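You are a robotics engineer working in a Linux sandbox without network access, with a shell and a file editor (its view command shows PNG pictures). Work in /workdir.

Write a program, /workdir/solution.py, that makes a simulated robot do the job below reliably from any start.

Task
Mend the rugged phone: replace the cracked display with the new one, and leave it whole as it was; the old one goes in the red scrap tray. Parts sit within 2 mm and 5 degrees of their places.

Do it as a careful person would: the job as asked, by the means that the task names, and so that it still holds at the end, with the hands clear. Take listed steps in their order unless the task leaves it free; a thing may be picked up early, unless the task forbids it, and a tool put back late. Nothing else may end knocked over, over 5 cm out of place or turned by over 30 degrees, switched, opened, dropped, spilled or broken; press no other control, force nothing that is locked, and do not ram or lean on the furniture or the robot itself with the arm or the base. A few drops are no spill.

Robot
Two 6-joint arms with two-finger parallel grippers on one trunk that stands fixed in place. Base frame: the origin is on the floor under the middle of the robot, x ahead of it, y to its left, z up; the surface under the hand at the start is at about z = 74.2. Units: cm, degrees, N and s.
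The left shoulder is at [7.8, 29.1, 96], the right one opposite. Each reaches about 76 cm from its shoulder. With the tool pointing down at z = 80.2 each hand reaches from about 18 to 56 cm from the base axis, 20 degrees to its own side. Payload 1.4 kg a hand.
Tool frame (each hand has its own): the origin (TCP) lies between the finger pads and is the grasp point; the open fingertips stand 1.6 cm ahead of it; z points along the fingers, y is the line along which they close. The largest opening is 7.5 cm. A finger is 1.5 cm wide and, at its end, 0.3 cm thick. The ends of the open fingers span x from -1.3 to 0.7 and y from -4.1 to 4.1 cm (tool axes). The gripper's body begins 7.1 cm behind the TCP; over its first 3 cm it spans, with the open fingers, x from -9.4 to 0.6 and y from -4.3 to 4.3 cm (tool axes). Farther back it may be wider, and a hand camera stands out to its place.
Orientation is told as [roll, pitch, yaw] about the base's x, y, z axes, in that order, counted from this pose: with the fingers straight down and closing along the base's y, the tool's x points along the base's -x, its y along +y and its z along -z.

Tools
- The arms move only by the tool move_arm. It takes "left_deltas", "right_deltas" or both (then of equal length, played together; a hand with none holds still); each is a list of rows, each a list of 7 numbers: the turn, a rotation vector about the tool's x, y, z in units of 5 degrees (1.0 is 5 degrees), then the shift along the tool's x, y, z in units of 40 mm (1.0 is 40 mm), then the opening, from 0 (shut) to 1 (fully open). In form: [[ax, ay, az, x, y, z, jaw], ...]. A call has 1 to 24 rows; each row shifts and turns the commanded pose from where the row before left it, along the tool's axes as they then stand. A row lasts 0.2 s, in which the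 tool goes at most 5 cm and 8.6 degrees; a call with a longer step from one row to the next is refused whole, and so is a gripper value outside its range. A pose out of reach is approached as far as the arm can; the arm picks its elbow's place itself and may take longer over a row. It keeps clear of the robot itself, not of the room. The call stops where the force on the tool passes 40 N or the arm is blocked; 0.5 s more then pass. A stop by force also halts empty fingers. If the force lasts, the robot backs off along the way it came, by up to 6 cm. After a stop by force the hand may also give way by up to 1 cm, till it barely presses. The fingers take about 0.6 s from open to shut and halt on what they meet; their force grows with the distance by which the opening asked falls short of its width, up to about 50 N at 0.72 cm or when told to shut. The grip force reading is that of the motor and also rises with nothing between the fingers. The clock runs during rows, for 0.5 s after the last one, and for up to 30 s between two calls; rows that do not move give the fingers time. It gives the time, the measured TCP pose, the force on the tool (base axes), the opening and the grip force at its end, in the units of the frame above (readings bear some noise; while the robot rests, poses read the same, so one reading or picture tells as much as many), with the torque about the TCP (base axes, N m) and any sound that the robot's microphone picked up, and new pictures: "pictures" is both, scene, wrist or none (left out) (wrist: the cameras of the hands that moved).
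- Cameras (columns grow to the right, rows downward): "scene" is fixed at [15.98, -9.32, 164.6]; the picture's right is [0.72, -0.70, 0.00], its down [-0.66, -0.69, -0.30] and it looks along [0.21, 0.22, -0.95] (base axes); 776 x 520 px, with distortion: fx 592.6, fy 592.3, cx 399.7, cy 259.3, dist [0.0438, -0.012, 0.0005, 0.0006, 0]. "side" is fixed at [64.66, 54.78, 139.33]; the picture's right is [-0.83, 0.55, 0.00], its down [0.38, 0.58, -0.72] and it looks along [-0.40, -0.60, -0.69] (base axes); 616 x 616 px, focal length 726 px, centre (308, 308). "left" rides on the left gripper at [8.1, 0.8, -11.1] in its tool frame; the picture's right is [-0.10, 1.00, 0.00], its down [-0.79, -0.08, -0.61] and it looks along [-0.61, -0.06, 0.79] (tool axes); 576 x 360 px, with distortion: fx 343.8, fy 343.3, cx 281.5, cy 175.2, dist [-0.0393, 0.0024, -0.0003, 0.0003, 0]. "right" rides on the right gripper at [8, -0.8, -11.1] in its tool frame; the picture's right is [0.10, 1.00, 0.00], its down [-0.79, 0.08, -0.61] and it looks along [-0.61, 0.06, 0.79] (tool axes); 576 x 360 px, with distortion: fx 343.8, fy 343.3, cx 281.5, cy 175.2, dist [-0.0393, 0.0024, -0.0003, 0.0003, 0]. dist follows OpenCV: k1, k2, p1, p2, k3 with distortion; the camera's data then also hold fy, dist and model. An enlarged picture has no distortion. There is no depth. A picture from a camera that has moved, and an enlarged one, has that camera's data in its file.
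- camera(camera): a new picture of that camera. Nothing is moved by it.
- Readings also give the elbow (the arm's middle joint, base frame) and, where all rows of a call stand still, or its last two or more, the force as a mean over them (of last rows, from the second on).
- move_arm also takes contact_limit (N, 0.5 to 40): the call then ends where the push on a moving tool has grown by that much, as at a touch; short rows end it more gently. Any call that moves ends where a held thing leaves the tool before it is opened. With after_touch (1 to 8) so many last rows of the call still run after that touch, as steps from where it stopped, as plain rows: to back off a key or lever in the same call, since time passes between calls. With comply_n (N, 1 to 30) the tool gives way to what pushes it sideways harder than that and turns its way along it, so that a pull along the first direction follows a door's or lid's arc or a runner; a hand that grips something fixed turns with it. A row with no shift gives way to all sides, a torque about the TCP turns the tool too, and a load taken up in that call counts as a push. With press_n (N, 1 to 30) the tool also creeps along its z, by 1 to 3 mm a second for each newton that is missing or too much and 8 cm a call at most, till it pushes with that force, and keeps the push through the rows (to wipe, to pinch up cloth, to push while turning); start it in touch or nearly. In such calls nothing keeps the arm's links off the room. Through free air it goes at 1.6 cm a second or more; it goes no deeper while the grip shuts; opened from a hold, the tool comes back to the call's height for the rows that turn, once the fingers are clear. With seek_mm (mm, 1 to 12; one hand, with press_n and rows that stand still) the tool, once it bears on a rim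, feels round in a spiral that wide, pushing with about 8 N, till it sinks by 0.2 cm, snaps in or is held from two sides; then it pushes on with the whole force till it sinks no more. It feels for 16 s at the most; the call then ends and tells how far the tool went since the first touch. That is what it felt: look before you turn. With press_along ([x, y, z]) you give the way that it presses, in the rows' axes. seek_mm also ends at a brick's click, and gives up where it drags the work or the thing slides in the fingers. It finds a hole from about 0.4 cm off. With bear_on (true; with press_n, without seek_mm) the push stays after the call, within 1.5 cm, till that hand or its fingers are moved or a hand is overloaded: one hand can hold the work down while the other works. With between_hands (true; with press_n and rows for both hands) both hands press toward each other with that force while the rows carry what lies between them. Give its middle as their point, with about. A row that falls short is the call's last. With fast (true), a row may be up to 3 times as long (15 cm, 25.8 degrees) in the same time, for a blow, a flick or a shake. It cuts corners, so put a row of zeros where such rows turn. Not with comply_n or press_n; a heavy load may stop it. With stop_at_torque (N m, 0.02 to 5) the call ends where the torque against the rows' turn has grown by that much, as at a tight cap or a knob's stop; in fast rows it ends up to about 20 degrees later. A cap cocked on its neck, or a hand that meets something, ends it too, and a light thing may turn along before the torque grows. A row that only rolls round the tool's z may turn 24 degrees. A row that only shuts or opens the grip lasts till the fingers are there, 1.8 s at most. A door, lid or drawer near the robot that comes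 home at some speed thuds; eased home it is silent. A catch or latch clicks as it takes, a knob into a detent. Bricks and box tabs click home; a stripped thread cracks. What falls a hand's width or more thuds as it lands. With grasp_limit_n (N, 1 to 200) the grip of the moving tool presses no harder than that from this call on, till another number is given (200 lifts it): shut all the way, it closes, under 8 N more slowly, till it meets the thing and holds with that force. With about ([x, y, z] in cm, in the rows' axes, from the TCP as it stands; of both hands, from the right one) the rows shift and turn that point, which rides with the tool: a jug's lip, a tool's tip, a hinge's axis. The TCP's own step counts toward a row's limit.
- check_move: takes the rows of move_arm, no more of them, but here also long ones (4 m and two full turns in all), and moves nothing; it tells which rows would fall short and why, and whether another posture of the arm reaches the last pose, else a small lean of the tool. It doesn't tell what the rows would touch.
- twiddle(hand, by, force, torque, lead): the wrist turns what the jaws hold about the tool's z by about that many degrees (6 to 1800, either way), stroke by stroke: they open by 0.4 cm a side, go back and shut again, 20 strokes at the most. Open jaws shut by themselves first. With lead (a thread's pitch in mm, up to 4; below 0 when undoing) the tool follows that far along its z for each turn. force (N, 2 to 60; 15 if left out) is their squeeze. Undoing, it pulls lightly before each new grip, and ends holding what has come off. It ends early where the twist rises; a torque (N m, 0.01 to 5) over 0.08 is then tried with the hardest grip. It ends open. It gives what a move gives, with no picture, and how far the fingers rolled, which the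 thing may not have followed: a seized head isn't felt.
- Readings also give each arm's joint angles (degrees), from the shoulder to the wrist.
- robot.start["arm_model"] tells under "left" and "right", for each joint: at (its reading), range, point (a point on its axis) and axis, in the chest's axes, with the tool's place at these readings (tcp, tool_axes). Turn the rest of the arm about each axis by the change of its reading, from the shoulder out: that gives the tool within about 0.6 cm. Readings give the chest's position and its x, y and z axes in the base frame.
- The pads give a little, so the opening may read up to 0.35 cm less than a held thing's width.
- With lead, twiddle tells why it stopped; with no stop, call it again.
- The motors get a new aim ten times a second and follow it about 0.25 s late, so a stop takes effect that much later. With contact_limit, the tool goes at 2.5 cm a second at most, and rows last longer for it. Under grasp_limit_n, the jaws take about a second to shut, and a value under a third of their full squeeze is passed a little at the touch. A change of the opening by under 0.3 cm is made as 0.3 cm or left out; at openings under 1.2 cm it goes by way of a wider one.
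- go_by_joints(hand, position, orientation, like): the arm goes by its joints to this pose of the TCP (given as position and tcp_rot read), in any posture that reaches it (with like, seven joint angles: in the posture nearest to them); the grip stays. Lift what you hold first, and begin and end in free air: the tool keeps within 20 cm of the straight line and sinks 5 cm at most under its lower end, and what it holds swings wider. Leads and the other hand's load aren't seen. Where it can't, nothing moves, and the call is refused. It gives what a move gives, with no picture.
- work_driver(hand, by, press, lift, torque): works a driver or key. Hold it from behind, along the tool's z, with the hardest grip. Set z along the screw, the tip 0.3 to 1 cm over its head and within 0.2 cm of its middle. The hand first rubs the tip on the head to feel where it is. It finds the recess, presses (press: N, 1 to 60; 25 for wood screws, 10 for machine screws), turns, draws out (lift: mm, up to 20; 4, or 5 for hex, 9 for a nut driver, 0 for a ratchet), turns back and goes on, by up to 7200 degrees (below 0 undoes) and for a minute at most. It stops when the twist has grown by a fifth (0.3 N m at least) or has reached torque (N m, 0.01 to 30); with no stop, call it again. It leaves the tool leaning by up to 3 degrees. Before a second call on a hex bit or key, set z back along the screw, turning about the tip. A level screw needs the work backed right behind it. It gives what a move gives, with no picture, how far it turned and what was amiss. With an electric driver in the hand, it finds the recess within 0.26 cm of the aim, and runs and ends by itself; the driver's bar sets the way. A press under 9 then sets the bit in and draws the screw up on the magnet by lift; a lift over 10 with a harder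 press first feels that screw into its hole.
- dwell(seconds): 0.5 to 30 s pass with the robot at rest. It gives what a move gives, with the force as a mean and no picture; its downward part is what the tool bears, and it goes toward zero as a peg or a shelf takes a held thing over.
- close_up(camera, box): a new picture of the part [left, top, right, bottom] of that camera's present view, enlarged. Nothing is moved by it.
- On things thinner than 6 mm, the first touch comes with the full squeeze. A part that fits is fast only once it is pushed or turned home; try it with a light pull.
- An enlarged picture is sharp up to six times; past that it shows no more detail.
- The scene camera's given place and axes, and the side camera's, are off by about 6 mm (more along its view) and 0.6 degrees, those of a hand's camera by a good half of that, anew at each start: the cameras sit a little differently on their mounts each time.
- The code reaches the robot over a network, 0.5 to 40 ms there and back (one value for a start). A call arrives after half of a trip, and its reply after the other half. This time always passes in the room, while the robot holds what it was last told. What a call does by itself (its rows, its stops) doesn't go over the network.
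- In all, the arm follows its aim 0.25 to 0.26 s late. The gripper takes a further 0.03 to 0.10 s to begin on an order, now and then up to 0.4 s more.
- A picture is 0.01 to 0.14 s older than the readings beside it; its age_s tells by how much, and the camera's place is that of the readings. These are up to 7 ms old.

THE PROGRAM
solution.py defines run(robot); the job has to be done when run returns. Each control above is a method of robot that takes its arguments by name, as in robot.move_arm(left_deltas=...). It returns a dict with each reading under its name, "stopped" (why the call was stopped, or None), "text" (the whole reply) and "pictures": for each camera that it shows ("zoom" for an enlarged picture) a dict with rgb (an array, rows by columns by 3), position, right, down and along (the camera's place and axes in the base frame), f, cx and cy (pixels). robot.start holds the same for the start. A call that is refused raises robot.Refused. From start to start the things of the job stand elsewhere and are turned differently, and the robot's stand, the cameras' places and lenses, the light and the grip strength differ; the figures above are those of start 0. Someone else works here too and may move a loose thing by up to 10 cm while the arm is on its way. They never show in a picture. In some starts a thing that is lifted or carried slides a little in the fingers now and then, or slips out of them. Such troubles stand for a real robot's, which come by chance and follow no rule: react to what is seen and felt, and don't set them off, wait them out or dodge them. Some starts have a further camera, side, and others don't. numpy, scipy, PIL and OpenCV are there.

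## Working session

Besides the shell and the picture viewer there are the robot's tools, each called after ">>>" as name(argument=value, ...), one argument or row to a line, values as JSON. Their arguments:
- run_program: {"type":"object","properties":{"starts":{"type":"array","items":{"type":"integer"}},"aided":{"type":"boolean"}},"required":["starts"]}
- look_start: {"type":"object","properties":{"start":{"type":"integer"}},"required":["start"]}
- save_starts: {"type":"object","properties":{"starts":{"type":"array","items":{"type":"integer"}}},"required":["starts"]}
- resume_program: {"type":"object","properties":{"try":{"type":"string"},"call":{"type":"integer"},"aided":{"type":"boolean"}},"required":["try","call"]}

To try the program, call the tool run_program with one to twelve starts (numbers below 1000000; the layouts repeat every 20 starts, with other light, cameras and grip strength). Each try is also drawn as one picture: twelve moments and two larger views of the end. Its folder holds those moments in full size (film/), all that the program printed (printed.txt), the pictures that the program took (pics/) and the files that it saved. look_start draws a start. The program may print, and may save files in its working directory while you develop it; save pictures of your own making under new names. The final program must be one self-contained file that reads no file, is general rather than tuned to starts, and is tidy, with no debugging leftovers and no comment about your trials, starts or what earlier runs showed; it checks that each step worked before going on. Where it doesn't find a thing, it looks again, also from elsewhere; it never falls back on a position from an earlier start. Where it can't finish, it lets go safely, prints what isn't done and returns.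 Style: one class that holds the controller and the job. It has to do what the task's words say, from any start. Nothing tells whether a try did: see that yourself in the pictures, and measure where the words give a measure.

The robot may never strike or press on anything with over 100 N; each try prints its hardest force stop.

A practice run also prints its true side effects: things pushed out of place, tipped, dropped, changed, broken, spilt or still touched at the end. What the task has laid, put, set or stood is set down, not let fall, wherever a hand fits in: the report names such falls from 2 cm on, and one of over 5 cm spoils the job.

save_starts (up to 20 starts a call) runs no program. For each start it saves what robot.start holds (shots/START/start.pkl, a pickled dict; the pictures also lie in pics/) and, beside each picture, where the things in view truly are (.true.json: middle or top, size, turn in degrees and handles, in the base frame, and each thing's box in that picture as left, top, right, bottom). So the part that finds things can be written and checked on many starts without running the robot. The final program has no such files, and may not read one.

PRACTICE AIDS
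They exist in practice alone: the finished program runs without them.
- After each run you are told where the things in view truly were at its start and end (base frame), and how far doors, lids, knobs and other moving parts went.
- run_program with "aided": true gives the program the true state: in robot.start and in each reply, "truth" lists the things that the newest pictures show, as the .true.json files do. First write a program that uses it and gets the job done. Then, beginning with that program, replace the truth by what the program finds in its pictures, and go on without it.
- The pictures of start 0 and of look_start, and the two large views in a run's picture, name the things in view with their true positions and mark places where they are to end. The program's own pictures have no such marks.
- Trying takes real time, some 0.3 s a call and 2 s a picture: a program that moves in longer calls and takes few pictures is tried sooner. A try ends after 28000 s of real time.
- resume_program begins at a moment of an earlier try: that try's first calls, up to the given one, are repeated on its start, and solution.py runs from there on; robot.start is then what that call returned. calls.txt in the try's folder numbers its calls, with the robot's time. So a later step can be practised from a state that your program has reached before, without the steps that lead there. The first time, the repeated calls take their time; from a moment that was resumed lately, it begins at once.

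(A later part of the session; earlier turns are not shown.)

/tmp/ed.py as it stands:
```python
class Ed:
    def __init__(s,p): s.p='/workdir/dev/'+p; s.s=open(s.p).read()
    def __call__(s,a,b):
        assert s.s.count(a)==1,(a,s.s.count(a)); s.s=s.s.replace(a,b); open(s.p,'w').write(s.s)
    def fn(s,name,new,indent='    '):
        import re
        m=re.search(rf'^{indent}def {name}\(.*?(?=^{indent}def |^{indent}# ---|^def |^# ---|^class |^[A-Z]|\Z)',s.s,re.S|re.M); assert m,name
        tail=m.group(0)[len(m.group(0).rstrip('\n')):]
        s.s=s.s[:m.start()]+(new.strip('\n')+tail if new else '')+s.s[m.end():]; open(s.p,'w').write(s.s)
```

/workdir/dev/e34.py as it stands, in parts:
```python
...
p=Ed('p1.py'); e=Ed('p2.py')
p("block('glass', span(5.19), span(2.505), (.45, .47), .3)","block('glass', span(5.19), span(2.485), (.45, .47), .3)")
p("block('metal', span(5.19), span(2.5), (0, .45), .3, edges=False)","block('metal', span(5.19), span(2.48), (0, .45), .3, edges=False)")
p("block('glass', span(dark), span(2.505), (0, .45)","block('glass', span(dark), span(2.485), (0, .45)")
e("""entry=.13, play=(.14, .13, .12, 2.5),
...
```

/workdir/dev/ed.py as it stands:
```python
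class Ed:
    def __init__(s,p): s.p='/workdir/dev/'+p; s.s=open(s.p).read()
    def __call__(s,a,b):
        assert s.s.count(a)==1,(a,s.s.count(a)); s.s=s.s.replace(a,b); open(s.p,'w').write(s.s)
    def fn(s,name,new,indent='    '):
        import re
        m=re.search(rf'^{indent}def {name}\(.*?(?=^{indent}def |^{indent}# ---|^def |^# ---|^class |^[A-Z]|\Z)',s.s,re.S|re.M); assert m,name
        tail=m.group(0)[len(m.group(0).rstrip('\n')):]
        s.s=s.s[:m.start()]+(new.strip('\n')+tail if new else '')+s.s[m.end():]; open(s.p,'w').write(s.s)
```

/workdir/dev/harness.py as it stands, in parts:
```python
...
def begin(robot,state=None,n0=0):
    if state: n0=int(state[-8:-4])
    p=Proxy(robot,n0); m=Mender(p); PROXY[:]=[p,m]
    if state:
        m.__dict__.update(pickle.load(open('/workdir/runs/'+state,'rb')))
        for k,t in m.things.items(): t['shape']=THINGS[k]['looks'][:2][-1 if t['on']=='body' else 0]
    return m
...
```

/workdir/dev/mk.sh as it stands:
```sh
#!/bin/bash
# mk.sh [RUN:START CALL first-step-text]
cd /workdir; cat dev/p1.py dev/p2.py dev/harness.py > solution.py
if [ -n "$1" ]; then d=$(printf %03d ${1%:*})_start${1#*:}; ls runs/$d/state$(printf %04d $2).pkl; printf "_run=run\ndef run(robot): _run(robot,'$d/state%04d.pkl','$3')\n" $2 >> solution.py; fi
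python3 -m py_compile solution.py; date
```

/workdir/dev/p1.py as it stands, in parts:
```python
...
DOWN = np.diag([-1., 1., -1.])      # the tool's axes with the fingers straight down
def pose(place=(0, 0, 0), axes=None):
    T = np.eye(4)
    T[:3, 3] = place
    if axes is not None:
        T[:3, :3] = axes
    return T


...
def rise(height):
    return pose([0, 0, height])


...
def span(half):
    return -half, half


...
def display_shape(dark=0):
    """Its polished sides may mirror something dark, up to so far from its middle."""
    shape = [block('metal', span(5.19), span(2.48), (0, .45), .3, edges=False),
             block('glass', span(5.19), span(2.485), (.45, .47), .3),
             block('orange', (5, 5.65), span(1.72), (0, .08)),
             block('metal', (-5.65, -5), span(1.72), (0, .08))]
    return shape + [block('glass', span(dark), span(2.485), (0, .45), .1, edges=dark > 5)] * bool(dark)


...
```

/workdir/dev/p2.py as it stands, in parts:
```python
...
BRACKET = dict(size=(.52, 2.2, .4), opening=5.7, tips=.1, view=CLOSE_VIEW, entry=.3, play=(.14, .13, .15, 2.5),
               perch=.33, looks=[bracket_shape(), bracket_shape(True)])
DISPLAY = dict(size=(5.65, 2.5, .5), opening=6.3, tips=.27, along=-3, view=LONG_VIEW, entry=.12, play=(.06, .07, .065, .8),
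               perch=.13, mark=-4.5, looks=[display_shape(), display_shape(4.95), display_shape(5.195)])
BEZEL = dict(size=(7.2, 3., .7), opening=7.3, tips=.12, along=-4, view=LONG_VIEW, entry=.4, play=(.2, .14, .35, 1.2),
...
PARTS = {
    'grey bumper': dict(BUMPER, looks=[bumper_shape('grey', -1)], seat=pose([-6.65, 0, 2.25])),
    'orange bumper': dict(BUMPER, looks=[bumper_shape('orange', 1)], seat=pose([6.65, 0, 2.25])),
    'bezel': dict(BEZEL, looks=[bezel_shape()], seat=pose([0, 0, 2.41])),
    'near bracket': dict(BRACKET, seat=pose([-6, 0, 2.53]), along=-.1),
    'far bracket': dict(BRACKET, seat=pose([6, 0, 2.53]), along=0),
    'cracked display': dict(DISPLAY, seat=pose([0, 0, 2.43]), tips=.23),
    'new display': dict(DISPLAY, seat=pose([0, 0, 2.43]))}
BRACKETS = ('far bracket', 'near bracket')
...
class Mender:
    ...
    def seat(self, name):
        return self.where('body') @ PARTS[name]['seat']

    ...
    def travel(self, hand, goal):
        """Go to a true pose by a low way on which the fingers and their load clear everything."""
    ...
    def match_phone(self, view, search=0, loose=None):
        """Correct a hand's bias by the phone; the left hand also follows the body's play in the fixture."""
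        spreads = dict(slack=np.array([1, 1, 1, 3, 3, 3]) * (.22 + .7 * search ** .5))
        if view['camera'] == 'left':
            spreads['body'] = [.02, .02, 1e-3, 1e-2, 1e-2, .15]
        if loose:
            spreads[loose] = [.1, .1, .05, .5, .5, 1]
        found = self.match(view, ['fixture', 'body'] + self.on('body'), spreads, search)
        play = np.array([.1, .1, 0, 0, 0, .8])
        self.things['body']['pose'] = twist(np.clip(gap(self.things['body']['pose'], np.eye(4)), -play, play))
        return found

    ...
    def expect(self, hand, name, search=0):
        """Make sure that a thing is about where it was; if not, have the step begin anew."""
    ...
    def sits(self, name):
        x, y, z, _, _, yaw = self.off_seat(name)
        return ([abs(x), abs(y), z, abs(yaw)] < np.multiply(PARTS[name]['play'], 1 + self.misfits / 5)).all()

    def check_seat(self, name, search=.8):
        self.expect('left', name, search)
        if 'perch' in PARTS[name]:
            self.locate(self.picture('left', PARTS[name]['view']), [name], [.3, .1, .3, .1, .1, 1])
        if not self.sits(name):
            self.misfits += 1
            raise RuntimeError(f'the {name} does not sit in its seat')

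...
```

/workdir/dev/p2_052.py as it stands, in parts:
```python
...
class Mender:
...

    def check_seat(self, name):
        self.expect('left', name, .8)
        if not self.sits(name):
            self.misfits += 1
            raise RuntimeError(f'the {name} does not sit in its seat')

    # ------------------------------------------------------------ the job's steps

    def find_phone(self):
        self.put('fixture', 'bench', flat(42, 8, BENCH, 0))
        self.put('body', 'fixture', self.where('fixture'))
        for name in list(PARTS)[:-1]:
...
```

View /tmp/a.png

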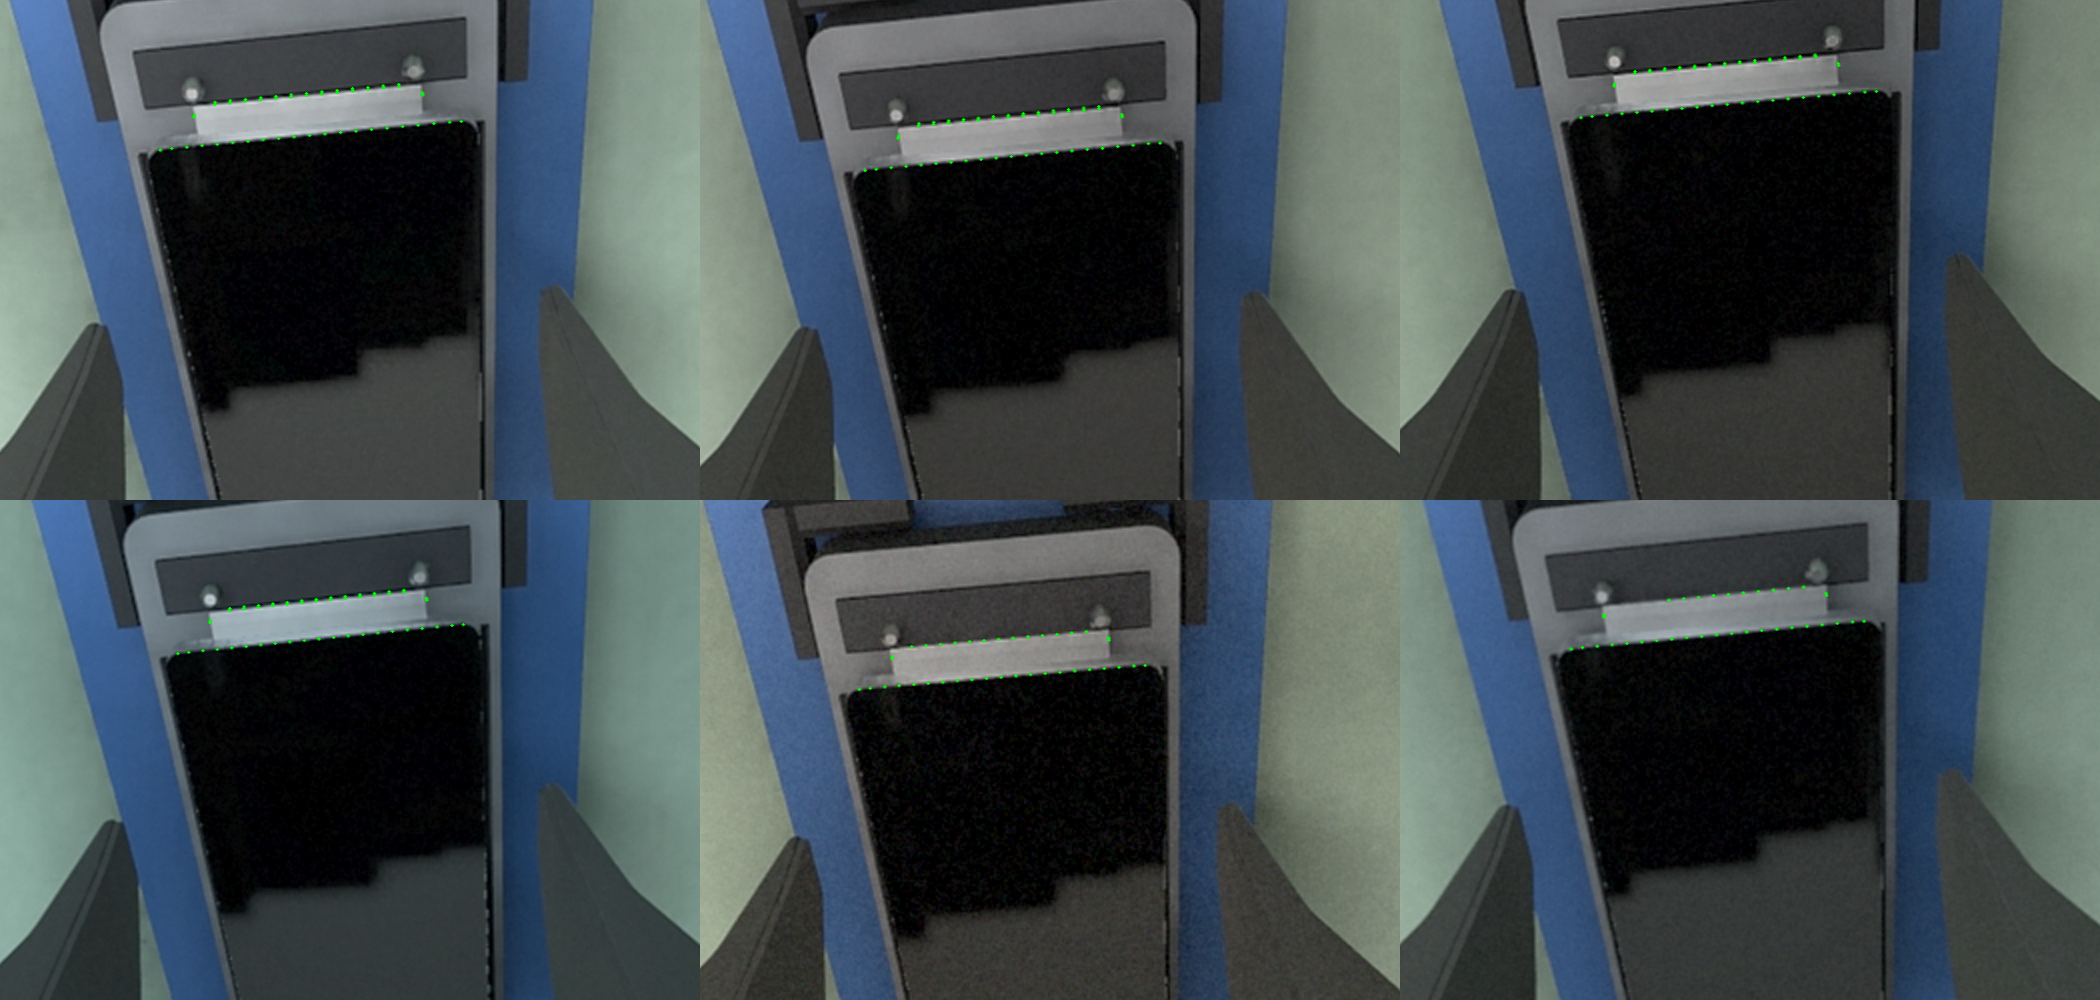

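```bash
cd /workdir/dev; cat > e35.py <<'EOF'
from ed import Ed
p=Ed('p1.py'); e=Ed('p2.py')
p("span(2.485), (.45, .47), .3)","span(2.505), (.45, .47), .3)")
p("span(2.48), (0, .45), .3, edges=False)","span(2.5), (0, .45), .3, edges=False)")
p("span(dark), span(2.485), (0, .45)","span(dark), span(2.505), (0, .45)")
e("perch=.33, looks","perch=.33, sway=(.2, .1, .2, .3, .3, 1), looks")
e("play=(.06, .07, .065, .8),\n               perch=.13, mark=-4.5, looks","play=(.05, .07, .065, .8),\n               perch=.13, mark=-4.5, sway=(.1, .1, .005, .05, .05, 1), looks")
e("spreads[loose] = [.1, .1, .05, .5, .5, 1]","spreads[loose] = PARTS[loose].get('sway', (.1, .1, .05, .5, .5, 1))")
e("seat=pose([0, 0, 2.43]), tips=.23)","seat=pose([-.01, 0, 2.43]), tips=.23)")
e("seat=pose([0, 0, 2.43]))}","seat=pose([-.01, 0, 2.43]))}")
e.fn('check_seat','''
    def check_seat(self, name):
        """See that a part sits; the display at both ends, as it looks much the same with one of them lifted."""
        for along in (None, 5)[:1 + ('display' in name)]:
            if along:
                self.travel('left', rise(2.2) @ self.seat(name) @ pose([along, 0, 1.6], DOWN))
            self.expect('left', name, .8)
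            if not self.sits(name):
                self.misfits += 1
                raise RuntimeError(f'the {name} does not sit in its seat')
''')
EOF
PYTHONPATH=. python3 e35.py; cd ..; dev/mk.sh 52:84 266 "fit the new display"; cat >> solution.py <<'EOF'
STOP=lambda step,a,m: a and a[0]=='bezel'
EOF
sed -i 's/^        m.__dict__.update(pickle.load/        m.__dict__.update(pickle.load/' dev/harness.py
```

```text
runs/052_start84/state0266.pkl
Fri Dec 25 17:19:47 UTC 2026
```

>>> resume_program(
  try="052_start84",
  call=266,
  aided=true,
)

```text
start 84: the program ran to its end; ended at 889 s after 617 calls; force stops 0; side effects: none; picture: runs/055_start84/film.png
truly, at the start (base frame, cm): rugged phone body middle [38.0, 9.5, 76.3], turned -90.0 degrees; new display middle [48.0, 22.3, 75.5], turned -112.0 degrees; phone bezel middle [38.0, 9.5, 77.0], turned -90.0 degrees; orange bumper middle [44.6, 9.5, 77.1], turned -90.0 degrees; grey bumper middle [31.3, 9.5, 77.1], turned -90.0 degrees; cracked display middle [38.0, 9.5, 76.8], turned -90.0 degrees; scrap top [38.0, -13.0, 74.6], turned -90.0 degrees; red scrap tray middle [38.0, -13.0, 75.4], turned -90.0 degrees; screen rest middle [48.0, 22.3, 74.7], turned -115.0 degrees; leaflet middle [67.4, 7.6, 87.5], turned -87.0 degrees; purple cloth middle [36.8, -38.2, 75.5], its own corners [[40.0, -31.5, 74.2], [33.8, -36.9, 74.1], [31.2, -48.6, 74.1], [47.6, -37.1, 74.1]], 25% lying open
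truly, at the end (base frame, cm): rugged phone body middle [38.0, 9.6, 76.3], turned -90.0 degrees; new display middle [37.9, 9.6, 76.8], turned -90.0 degrees; display bracket middle [43.9, 9.5, 76.9], turned -90.0 degrees; display bracket middle [24.6, 19.1, 74.4], turned -91.0 degrees; phone bezel middle [27.9, 26.7, 74.5], turned -90.0 degrees; orange bumper middle [43.8, 33.7, 74.9], turned -90.0 degrees; grey bumper middle [39.3, 33.3, 74.9], turned -90.0 degrees; cracked display middle [37.9, -13.2, 74.8], turned -90.0 degrees; scrap top [38.0, -13.0, 74.6], turned -90.0 degrees; purple cloth middle [36.8, -38.2, 75.5], its own corners [[40.0, -31.5, 74.2], [33.8, -36.9, 74.1], [31.2, -48.6, 74.1], [47.6, -37.1, 74.1]], 25% lying open; red scrap tray middle [38.0, -13.0, 75.4], turned -90.0 degrees; screen rest middle [48.0, 22.3, 74.7], turned -115.0 degrees
Trouble: the new display does not go into its seat.
Trouble: the new display does not go into its seat.
Trouble: the new display does not go into its seat.
Trouble: the new display does not go into its seat.
Trouble: the new display does not go into its seat.
266 new display ok 5; Trouble: the far bracket does not go into its seat.
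693 far bracket ok 1; Trouble: the near bracket is out of reach.
Trouble: the near bracket is out of reach.
Trouble: the near bracket is out of reach.
Trouble: the near bracket is out of reach.
Trouble: the near bracket is out of reach.
Trouble: the near bracket is out of reach.
Trouble: the near bracket is out of reach.
Trouble: the near bracket is out of reach.
Trouble: the near bracket is out of reach.
862 near bracket FAILED 8; 879 ok ; Not done: fit the near bracket, fit the bezel, fit the orange bumper, fit the grey bumper.
calls 883 t 889.2
```

```bash
cd /workdir; grep -v " see " runs/055_start84/dev.txt | cut -c1-170
```

```text
[266] =====  new display t=385
[281]   grasp new display w=4.93 lean 0 held [-0.1   0.    0.07 -0.42  0.24  0.  ]
[283]   measure_hold new display [-2.94  0.    1.77]
[290]   align new display (0, 0.3) -> [0.1  0.29]
[291]   lower new display [-0.04  0.38 -0.09  0.22 -0.17  0.17]
[292]   feel new display [-0.09  0.36  0.13  0.32 -0.38  0.13] TRUE [37.9, 9.9, 77.0] [76.7, 77.3] t0
[296]   align new display [0. 0.] -> [0.02 0.01]
[297]   lower new display [-0.06  0.06  0.04 -0.2  -0.08  0.16]
[298]   sits new display False [ 0.01  0.    0.13 -0.16 -0.2   0.23] TRUE [38.0, 9.5, 77.0] [76.7, 77.2] t0
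[300]   align new display [0. 0.] -> [ 0.05 -0.  ]
[301]   lower new display [-0.04  0.05 -0.    0.09 -0.04  0.13]
[302]   sits new display False [ 0.02  0.    0.13  0.06 -0.18  0.1 ] TRUE [38.0, 9.5, 77.0] [76.7, 77.2] t0
[307]   align new display [0.07 0.  ] -> [ 0.04 -0.04]
[308]   lower new display [-0.04  0.01  0.05  0.24 -0.24 -0.05]
[309]   sits new display False [ 0.08  0.02  0.14  0.35 -0.5  -0.01] TRUE [38.0, 9.5, 77.0] [76.7, 77.2] t0
[315]   align new display [-0.07  0.  ] -> [-0.1  -0.01]
[316]   lower new display [-0.15  0.02  0.07  0.13 -0.18  0.12]
[317]   sits new display False [-0.09 -0.01  0.16  0.14 -0.52  0.09] TRUE [37.8, 9.5, 77.0] [76.7, 77.3] t1
[319]   align new display [ 0.   -0.06] -> [ 0.07 -0.13]
[320]   lower new display [-0.01 -0.09 -0.01  0.21 -0.55  0.12]
[321]   sits new display False [ 0.05 -0.13  0.17  0.19 -0.74  0.16] TRUE [38.0, 9.4, 77.0] [76.7, 77.3] t1
[335]   align new display [0.   0.06] -> [0.04 0.1 ]
[336]   lower new display [-0.03  0.12  0.09  0.89 -0.38 -0.44]
[337]   sits new display False [ 0.04  0.09  0.17  0.96 -0.61 -0.3 ] TRUE [38.0, 9.5, 76.9] [76.6, 77.3] t1
[355]   align new display [0.14 0.  ] -> [0.12 0.01]
[356]   lower new display [ 0.11  0.01  0.14  0.49 -0.43  0.03]
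[357]   sits new display False [ 0.15 -0.03  0.21  0.54 -0.79  0.02] TRUE [38.2, 9.4, 77.0] [76.7, 77.3] t1
[361]   align new display [-0.14  0.  ] -> [-0.14  0.02]
[362]   lower new display [-0.11  0.01  0.12  0.39 -0.55 -0.01]
[363]   sits new display False [-0.04 -0.04  0.22  0.41 -0.74 -0.  ] TRUE [38.0, 9.4, 77.0] [76.7, 77.3] t1
[363] TROUBLE in fit the new display does not go into its seat
[369]   measure_hold new display [-2.94  0.04  1.54]
[376]   align new display (0, 0.3) -> [0.13 0.22]
[377]   lower new display [ 0.05  0.27  0.06  0.14 -0.57 -0.06]
[378]   feel new display [ 0.11  0.3   0.13  0.26 -0.95 -0.04] TRUE [38.1, 9.8, 77.0] [76.7, 77.3] t1
[381]   align new display [0. 0.] -> [0.05 0.03]
[382]   lower new display [ 0.04  0.01  0.22 -0.16 -0.31  0.49]
[383]   sits new display False [ 0.03 -0.01  0.18 -0.19 -0.36  0.51] TRUE [38.0, 9.5, 77.0] [76.6, 77.4] t2
[388]   align new display [0. 0.] -> [ 0.08 -0.05]
[389]   lower new display [ 0.09 -0.05  0.16 -0.21 -0.14 -0.1 ]
[390]   sits new display False [ 0.06 -0.04  0.2  -0.2  -0.19 -0.09] TRUE [38.0, 9.4, 77.0] [76.6, 77.4] t2
[403]   align new display [0.07 0.  ] -> [ 0.09 -0.01]
[404]   lower new display [-0.04  0.07 -0.05  0.13 -0.1  -0.05]
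[405]   sits new display False [ 0.06  0.    0.2   0.06 -0.42 -0.02] TRUE [38.0, 9.5, 77.0] [76.6, 77.4] t2
[408]   align new display [-0.07  0.  ] -> [-0.01 -0.03]
[409]   lower new display [ 0.05 -0.07  0.24 -0.13 -0.45  0.26]
[410]   sits new display False [-0.01 -0.03  0.2   0.02 -0.37  0.25] TRUE [38.0, 9.4, 77.0] [76.6, 77.4] t2
[413]   align new display [ 0.   -0.06] -> [-0.04 -0.06]
[414]   lower new display [-0.   -0.08  0.25 -0.16 -0.29 -0.09]
[415]   sits new display False [-0.01 -0.09  0.23 -0.12 -0.34 -0.09] TRUE [38.0, 9.4, 77.0] [76.6, 77.4] t2
[420]   align new display [0.   0.06] -> [0.06 0.07]
[421]   lower new display [ 0.02  0.09  0.1   0.45 -0.51 -0.08]
[422]   sits new display False [ 0.06  0.05  0.19  0.44 -0.76 -0.17] TRUE [38.1, 9.5, 77.0] [76.6, 77.3] t1
[430]   align new display [0.14 0.  ] -> [ 0.27 -0.08]
[431]   lower new display [ 0.22 -0.05  0.19  0.33 -0.81 -0.11]
[432]   sits new display False [ 0.14 -0.01  0.2   0.54 -0.88 -0.12] TRUE [38.1, 9.5, 77.0] [76.7, 77.3] t1
[453]   align new display [-0.14  0.  ] -> [-0.01 -0.06]
[454]   lower new display [-0.06 -0.03  0.11  0.13 -0.91  0.35]
[455]   sits new display False [ 0.   -0.06  0.22  0.12 -1.1   0.28] TRUE [37.9, 9.4, 77.0] [76.7, 77.4] t1
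[455] TROUBLE in fit the new display does not go into its seat
[461]   measure_hold new display [-2.93  0.04  1.41]
[467]   align new display (0, 0.3) -> [-0.04  0.26]
[468]   lower new display [-0.07  0.26  0.13 -0.25 -0.16 -0.2 ]
[469]   feel new display [ 0.01  0.2   0.13 -0.23 -0.53 -0.35] TRUE [37.9, 9.7, 77.0] [76.6, 77.4] t2
[476]   align new display [0. 0.] -> [-0.01 -0.04]
[477]   lower new display [-0.04 -0.02  0.11 -0.51  0.32 -0.33]
[478]   sits new display False [-0.05 -0.03  0.17 -0.56  0.24 -0.28] TRUE [37.9, 9.5, 77.0] [76.6, 77.5] t3
[483]   align new display [0. 0.] -> [-0.06 -0.02]
[484]   lower new display [-0.13  0.01  0.09 -0.19  0.53  0.15]
[485]   sits new display False [-0.07 -0.03  0.16 -0.33  0.26  0.08] TRUE [37.9, 9.5, 77.0] [76.6, 77.5] t2
[488]   align new display [0.07 0.  ] -> [0.11 0.02]
[489]   lower new display [ 0.05  0.05  0.08 -0.08  0.26  0.03]
[490]   sits new display False [ 0.06  0.    0.14 -0.17  0.1  -0.05] TRUE [38.0, 9.5, 77.0] [76.6, 77.4] t2
[499]   align new display [-0.07  0.  ] -> [-0.02 -0.05]
[500]   lower new display [-0.07 -0.03  0.08 -0.57  0.02  0.02]
[501]   sits new display False [-0.03 -0.07  0.16 -0.66 -0.07  0.19] TRUE [37.9, 9.5, 77.0] [76.6, 77.5] t2
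[505]   align new display [ 0.   -0.06] -> [-0.05 -0.03]
[506]   lower new display [-0.09 -0.    0.09 -0.24  0.44  0.06]
[507]   sits new display False [-0.05 -0.03  0.15 -0.23  0.22 -0.03] TRUE [37.9, 9.5, 77.0] [76.6, 77.4] t2
[516]   align new display [0.   0.06] -> [-0.04  0.03]
[517]   lower new display [-0.13  0.08  0.05 -0.03  0.11  0.2 ]
[518]   sits new display False [-0.06  0.04  0.12 -0.05 -0.03  0.14] TRUE [37.9, 9.6, 77.0] [76.6, 77.4] t2
[524]   align new display [0.14 0.  ] -> [ 0.15 -0.03]
[525]   lower new display [ 0.04  0.02 -0.02  0.09  0.18  0.16]
[526]   sits new display False [ 0.1  -0.05  0.13 -0.01 -0.18  0.4 ] TRUE [38.0, 9.5, 77.0] [76.6, 77.4] t2
[533]   align new display [-0.14  0.  ] -> [-0.12 -0.04]
[534]   lower new display [-0.2   0.01  0.06 -0.33  0.2   0.07]
[535]   sits new display False [-0.11 -0.03  0.15 -0.41  0.18  0.07] TRUE [37.8, 9.5, 77.0] [76.6, 77.4] t2
[535] TROUBLE in fit the new display does not go into its seat
[541]   measure_hold new display [-2.95  0.03  1.43]
[549]   align new display (0, 0.3) -> [0.1  0.16]
[550]   lower new display [ 0.01  0.21  0.08 -0.11 -0.58  0.13]
[551]   feel new display [ 0.11  0.23  0.13  0.01 -0.94  0.19] TRUE [38.0, 9.8, 77.1] [76.8, 77.4] t1
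[555]   align new display [0. 0.] -> [0.08 0.02]
[556]   lower new display [ 0.05  0.05  0.14 -0.37 -0.44  0.04]
[557]   sits new display False [ 0.08  0.02  0.16 -0.33 -0.6  -0.01] TRUE [38.0, 9.6, 77.0] [76.7, 77.4] t2
[560]   align new display [0. 0.] -> [ 0.05 -0.03]
[561]   lower new display [ 0.04 -0.03  0.16 -0.27 -0.05  0.13]
[562]   sits new display False [ 0.   -0.05  0.17 -0.37 -0.06  0.04] TRUE [37.9, 9.5, 77.0] [76.6, 77.4] t2
[565]   align new display [0.07 0.  ] -> [0.11 0.01]
[566]   lower new display [ 0.09  0.04  0.17 -0.05  0.01 -0.06]
[567]   sits new display False [ 0.05 -0.03  0.18 -0.19 -0.03 -0.29] TRUE [38.0, 9.5, 77.0] [76.6, 77.4] t2
[574]   align new display [-0.07  0.  ] -> [-0.03  0.  ]
[575]   lower new display [-0.08  0.03  0.09 -0.2  -0.36  0.19]
[576]   sits new display False [ 0.03 -0.03  0.16 -0.29 -0.54  0.17] TRUE [37.9, 9.5, 77.0] [76.6, 77.4] t2
[579]   align new display [ 0.   -0.06] -> [ 0.03 -0.03]
[580]   lower new display [-0.01 -0.01  0.13 -0.02  0.08  0.14]
[581]   sits new display False [ 0.01 -0.03  0.17 -0.02 -0.07  0.12] TRUE [37.9, 9.5, 77.0] [76.6, 77.4] t2
[584]   align new display [0.   0.06] -> [-0.02  0.09]
[585]   lower new display [-0.02  0.08  0.21  0.07 -0.17 -0.12]
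[586]   sits new display False [-0.02  0.12  0.15  0.22 -0.37 -0.18] TRUE [37.9, 9.6, 77.0] [76.6, 77.4] t2
[591]   align new display [0.14 0.  ] -> [ 0.12 -0.  ]
[592]   lower new display [ 0.18 -0.04  0.13  0.25 -0.02 -0.14]
[593]   sits new display False [ 0.18 -0.01  0.16  0.3  -0.31 -0.19] TRUE [38.1, 9.5, 77.0] [76.7, 77.3] t1
[596]   align new display [-0.14  0.  ] -> [-0.13 -0.02]
[597]   lower new display [-0.15 -0.01  0.14 -0.29 -0.39 -0.02]
[598]   sits new display False [-0.12 -0.03  0.18 -0.26 -0.59  0.02] TRUE [37.8, 9.5, 77.1] [76.7, 77.4] t2
[598] TROUBLE in fit the new display does not go into its seat
[604]   measure_hold new display [-2.94  0.02  1.38]
[611]   align new display (0, 0.3) -> [-0.02  0.26]
[612]   lower new display [-0.11  0.32  0.07  0.22 -0.27 -0.25]
[613]   feel new display [ 0.05  0.29  0.13  0.3  -0.57 -0.04] TRUE [37.9, 9.8, 77.0] [76.8, 77.3] t1
[620]   align new display [0. 0.] -> [ 0.08 -0.02]
[621]   lower new display [-0.02  0.02  0.05 -0.27 -0.22  0.18]
[622]   sits new display False [ 0.08 -0.05  0.16 -0.31 -0.58  0.32] TRUE [38.0, 9.5, 77.0] [76.7, 77.4] t2
[626]   align new display [0. 0.] -> [0.   0.02]
[627]   lower new display [-0.03  0.03  0.1   0.05  0.18 -0.09]
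[628]   sits new display False [-0.   -0.01  0.19  0.01  0.15 -0.1 ] TRUE [37.9, 9.5, 77.0] [76.6, 77.4] t2
[634]   align new display [0.07 0.  ] -> [ 0.06 -0.02]
[635]   lower new display [-0.02  0.01  0.06  0.05 -0.11  0.02]
[636]   sits new display False [ 0.08  0.03  0.17  0.21 -0.28  0.13] TRUE [38.0, 9.6, 77.0] [76.6, 77.4] t2
[638]   align new display [-0.07  0.  ] -> [-0.09  0.02]
[639]   lower new display [-0.19  0.07  0.06  0.14  0.1   0.09]
[640]   sits new display False [-0.11  0.02  0.19  0.02 -0.05  0.06] TRUE [37.8, 9.6, 77.0] [76.6, 77.4] t2
[643]   align new display [ 0.   -0.06] -> [ 0.01 -0.04]
[644]   lower new display [ 0.   -0.06  0.21 -0.04 -0.08  0.14]
[645]   sits new display False [ 0.01 -0.04  0.19  0.05 -0.07  0.12] TRUE [37.9, 9.5, 77.0] [76.6, 77.4] t2
[649]   align new display [0.   0.06] -> [-0.    0.05]
[650]   lower new display [-0.11  0.1   0.02  0.41 -0.06 -0.07]
[651]   sits new display False [ 0.01  0.08  0.17  0.41 -0.23 -0.09] TRUE [37.9, 9.6, 77.0] [76.6, 77.4] t2
[654]   align new display [0.14 0.  ] -> [ 0.15 -0.03]
[655]   lower new display [ 0.17 -0.05  0.23  0.   -0.14 -0.15]
[656]   sits new display False [ 0.16 -0.03  0.2   0.08 -0.44 -0.2 ] TRUE [38.1, 9.5, 77.1] [76.7, 77.4] t2
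[661]   align new display [-0.14  0.  ] -> [-0.06  0.02]
[662]   lower new display [-0.12  0.01  0.12 -0.06 -0.53 -0.26]
[663]   sits new display False [-0.09  0.03  0.2   0.03 -0.47 -0.15] TRUE [37.8, 9.5, 77.0] [76.7, 77.4] t2
[663] TROUBLE in fit the new display does not go into its seat
[669]   measure_hold new display [-2.95  0.04  1.24]
[677]   align new display (0, 0.3) -> [0.   0.18]
[678]   lower new display [ 0.06  0.15  0.16  0.14 -0.72 -0.23]
[679]   feel new display [ 0.21  0.07  0.13  0.03 -1.12 -0.35] TRUE [38.1, 9.6, 77.0] [76.7, 77.3] t2
[684]   align new display [0. 0.] -> [ 0.09 -0.07]
[685]   lower new display [-0.02 -0.03  0.04  0.03 -0.6  -0.01]
[686]   sits new display True [ 0.07 -0.    0.1   0.08 -0.71 -0.03] TRUE [38.0, 9.5, 77.0] [76.6, 77.4] t2
[690]   sits new display True [ 0.03 -0.01 -0.    0.   -0.   -0.03] TRUE [38.0, 9.5, 76.8] [76.6, 77.1] t0
[693]   sits new display True [-0.01 -0.01 -0.    0.    0.   -0.02] TRUE [38.0, 9.5, 76.8] [76.6, 77.1] t0
[693] =====  far bracket t=722
[720]   grasp far bracket w=4.3 lean 0 held [ 0.33  0.   -0.1   0.21 -0.37  0.  ]
[722]   measure_hold far bracket [-0.3   0.01  1.78]
[729]   align far bracket (0, 0.3) -> [0.03 0.3 ]
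[730]   lower far bracket [-0.03  0.32  0.19  0.7  -0.04 -0.18]
[731]   feel far bracket [ 0.02  0.35  0.33  0.87 -0.13  0.09] TRUE [44.0, 9.9, 77.3] [77.1, 77.5] t2
[745]   align far bracket [0. 0.] -> [ 0.01 -0.02]
[746]   lower far bracket [-0.05  0.    0.16 -0.17  0.12 -0.03]
[747]   sits far bracket False [-0.03 -0.01  0.22 -0.14  8.94 -0.18] TRUE [44.0, 9.5, 77.2] [77.0, 77.4] t1
[764]   align far bracket [0. 0.] -> [ 0.01 -0.01]
[765]   lower far bracket [-0.06  0.03  0.22 -0.59  0.49 -0.22]
[766]   sits far bracket False [ 0.03 -0.03  0.38 -0.58  0.15 -0.05] TRUE [44.0, 9.5, 77.3] [77.1, 77.6] t9
[769]   align far bracket [0.07 0.  ] -> [ 0.13 -0.  ]
[770]   lower far bracket [ 0.11  0.    0.33 -0.31  0.13  0.03]
[771]   sits far bracket False [ 0.08 -0.08  0.38 -0.49  0.17 -0.05] TRUE [44.1, 9.5, 77.3] [77.1, 77.6] t9
[774]   align far bracket [-0.07  0.  ] -> [-0.01  0.05]
[775]   lower far bracket [-0.04  0.06  0.34 -0.37 -0.04  0.11]
[776]   sits far bracket False [-0.01 -0.02  0.37 -0.48  0.37  0.  ] TRUE [43.9, 9.5, 77.3] [77.1, 77.6] t9
[780]   align far bracket [ 0.   -0.06] -> [ 0.02 -0.08]
[781]   lower far bracket [ 0.03 -0.08  0.31 -0.44 -0.54 -0.09]
[782]   sits far bracket False [ 0.04 -0.08  0.4  -0.47 -0.83 -0.27] TRUE [44.0, 9.5, 77.4] [77.1, 77.6] t9
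[788]   align far bracket [0.   0.06] -> [0.03 0.02]
[789]   lower far bracket [-0.07  0.03  0.23  0.2  -0.02 -0.21]
[790]   sits far bracket False [ 0.05  0.06  0.35  0.39 -0.28 -0.38] TRUE [44.0, 9.6, 77.3] [77.0, 77.6] t9
[796]   align far bracket [0.14 0.  ] -> [ 0.1  -0.02]
[797]   lower far bracket [-0.05  0.06  0.21  0.32 -0.15  0.12]
[798]   sits far bracket False [ 0.03  0.15  0.32  0.49 -0.01  0.12] TRUE [43.9, 9.7, 77.3] [77.0, 77.6] t8
[800]   align far bracket [-0.14  0.  ] -> [-0.09  0.06]
[801]   lower far bracket [-0.17  0.1   0.19  0.04 -0.72  0.13]
[802]   sits far bracket False [ 0.    0.04  0.36  0.1  -0.69  0.04] TRUE [43.9, 9.6, 77.3] [77.1, 77.6] t9
[802] TROUBLE in fit the far bracket does not go into its seat
[809]   measure_hold far bracket [-0.39  0.    1.89]
[819]   align far bracket (0, 0.3) -> [0.04 0.32]
[820]   lower far bracket [-0.04  0.36  0.2   1.09  0.01  0.22]
[821]   feel far bracket [-0.01  0.35  0.33  1.01 -0.08  0.25] TRUE [43.9, 9.9, 77.3] [77.1, 77.6] t1
[835]   align far bracket [0. 0.] -> [-0.04  0.03]
[836]   lower far bracket [-0.15  0.07  0.13  0.23  0.25  0.09]
[837]   sits far bracket False [-0.05  0.03  0.25  0.22  0.18  0.37] TRUE [43.8, 9.6, 77.3] [77.1, 77.5] t1
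[856]   align far bracket [0. 0.] -> [ 0.01 -0.05]
[857]   lower far bracket [-0.09 -0.01  0.02  0.07  0.09  0.2 ]
[858]   sits far bracket True [ 0.05 -0.05  0.13 -0.03 -0.05  0.23] TRUE [43.9, 9.5, 77.1] [76.9, 77.3] t1
[862]   sits far bracket True [-0.06 -0.01 -0.01 -0.01  0.01  0.02] TRUE [43.9, 9.5, 76.9] [76.7, 77.1] t0
[862] =====  near bracket t=869
[862] TROUBLE in take the near bracket is out of reach
[865] TROUBLE in take the near bracket is out of reach
[867] TROUBLE in take the near bracket is out of reach
[869] TROUBLE in take the near bracket is out of reach
[871] TROUBLE in take the near bracket is out of reach
[873] TROUBLE in take the near bracket is out of reach
[875] TROUBLE in take the near bracket is out of reach
[877] TROUBLE in take the near bracket is out of reach
[879] TROUBLE in take the near bracket is out of reach
[879] ===== withdraw t=884
```

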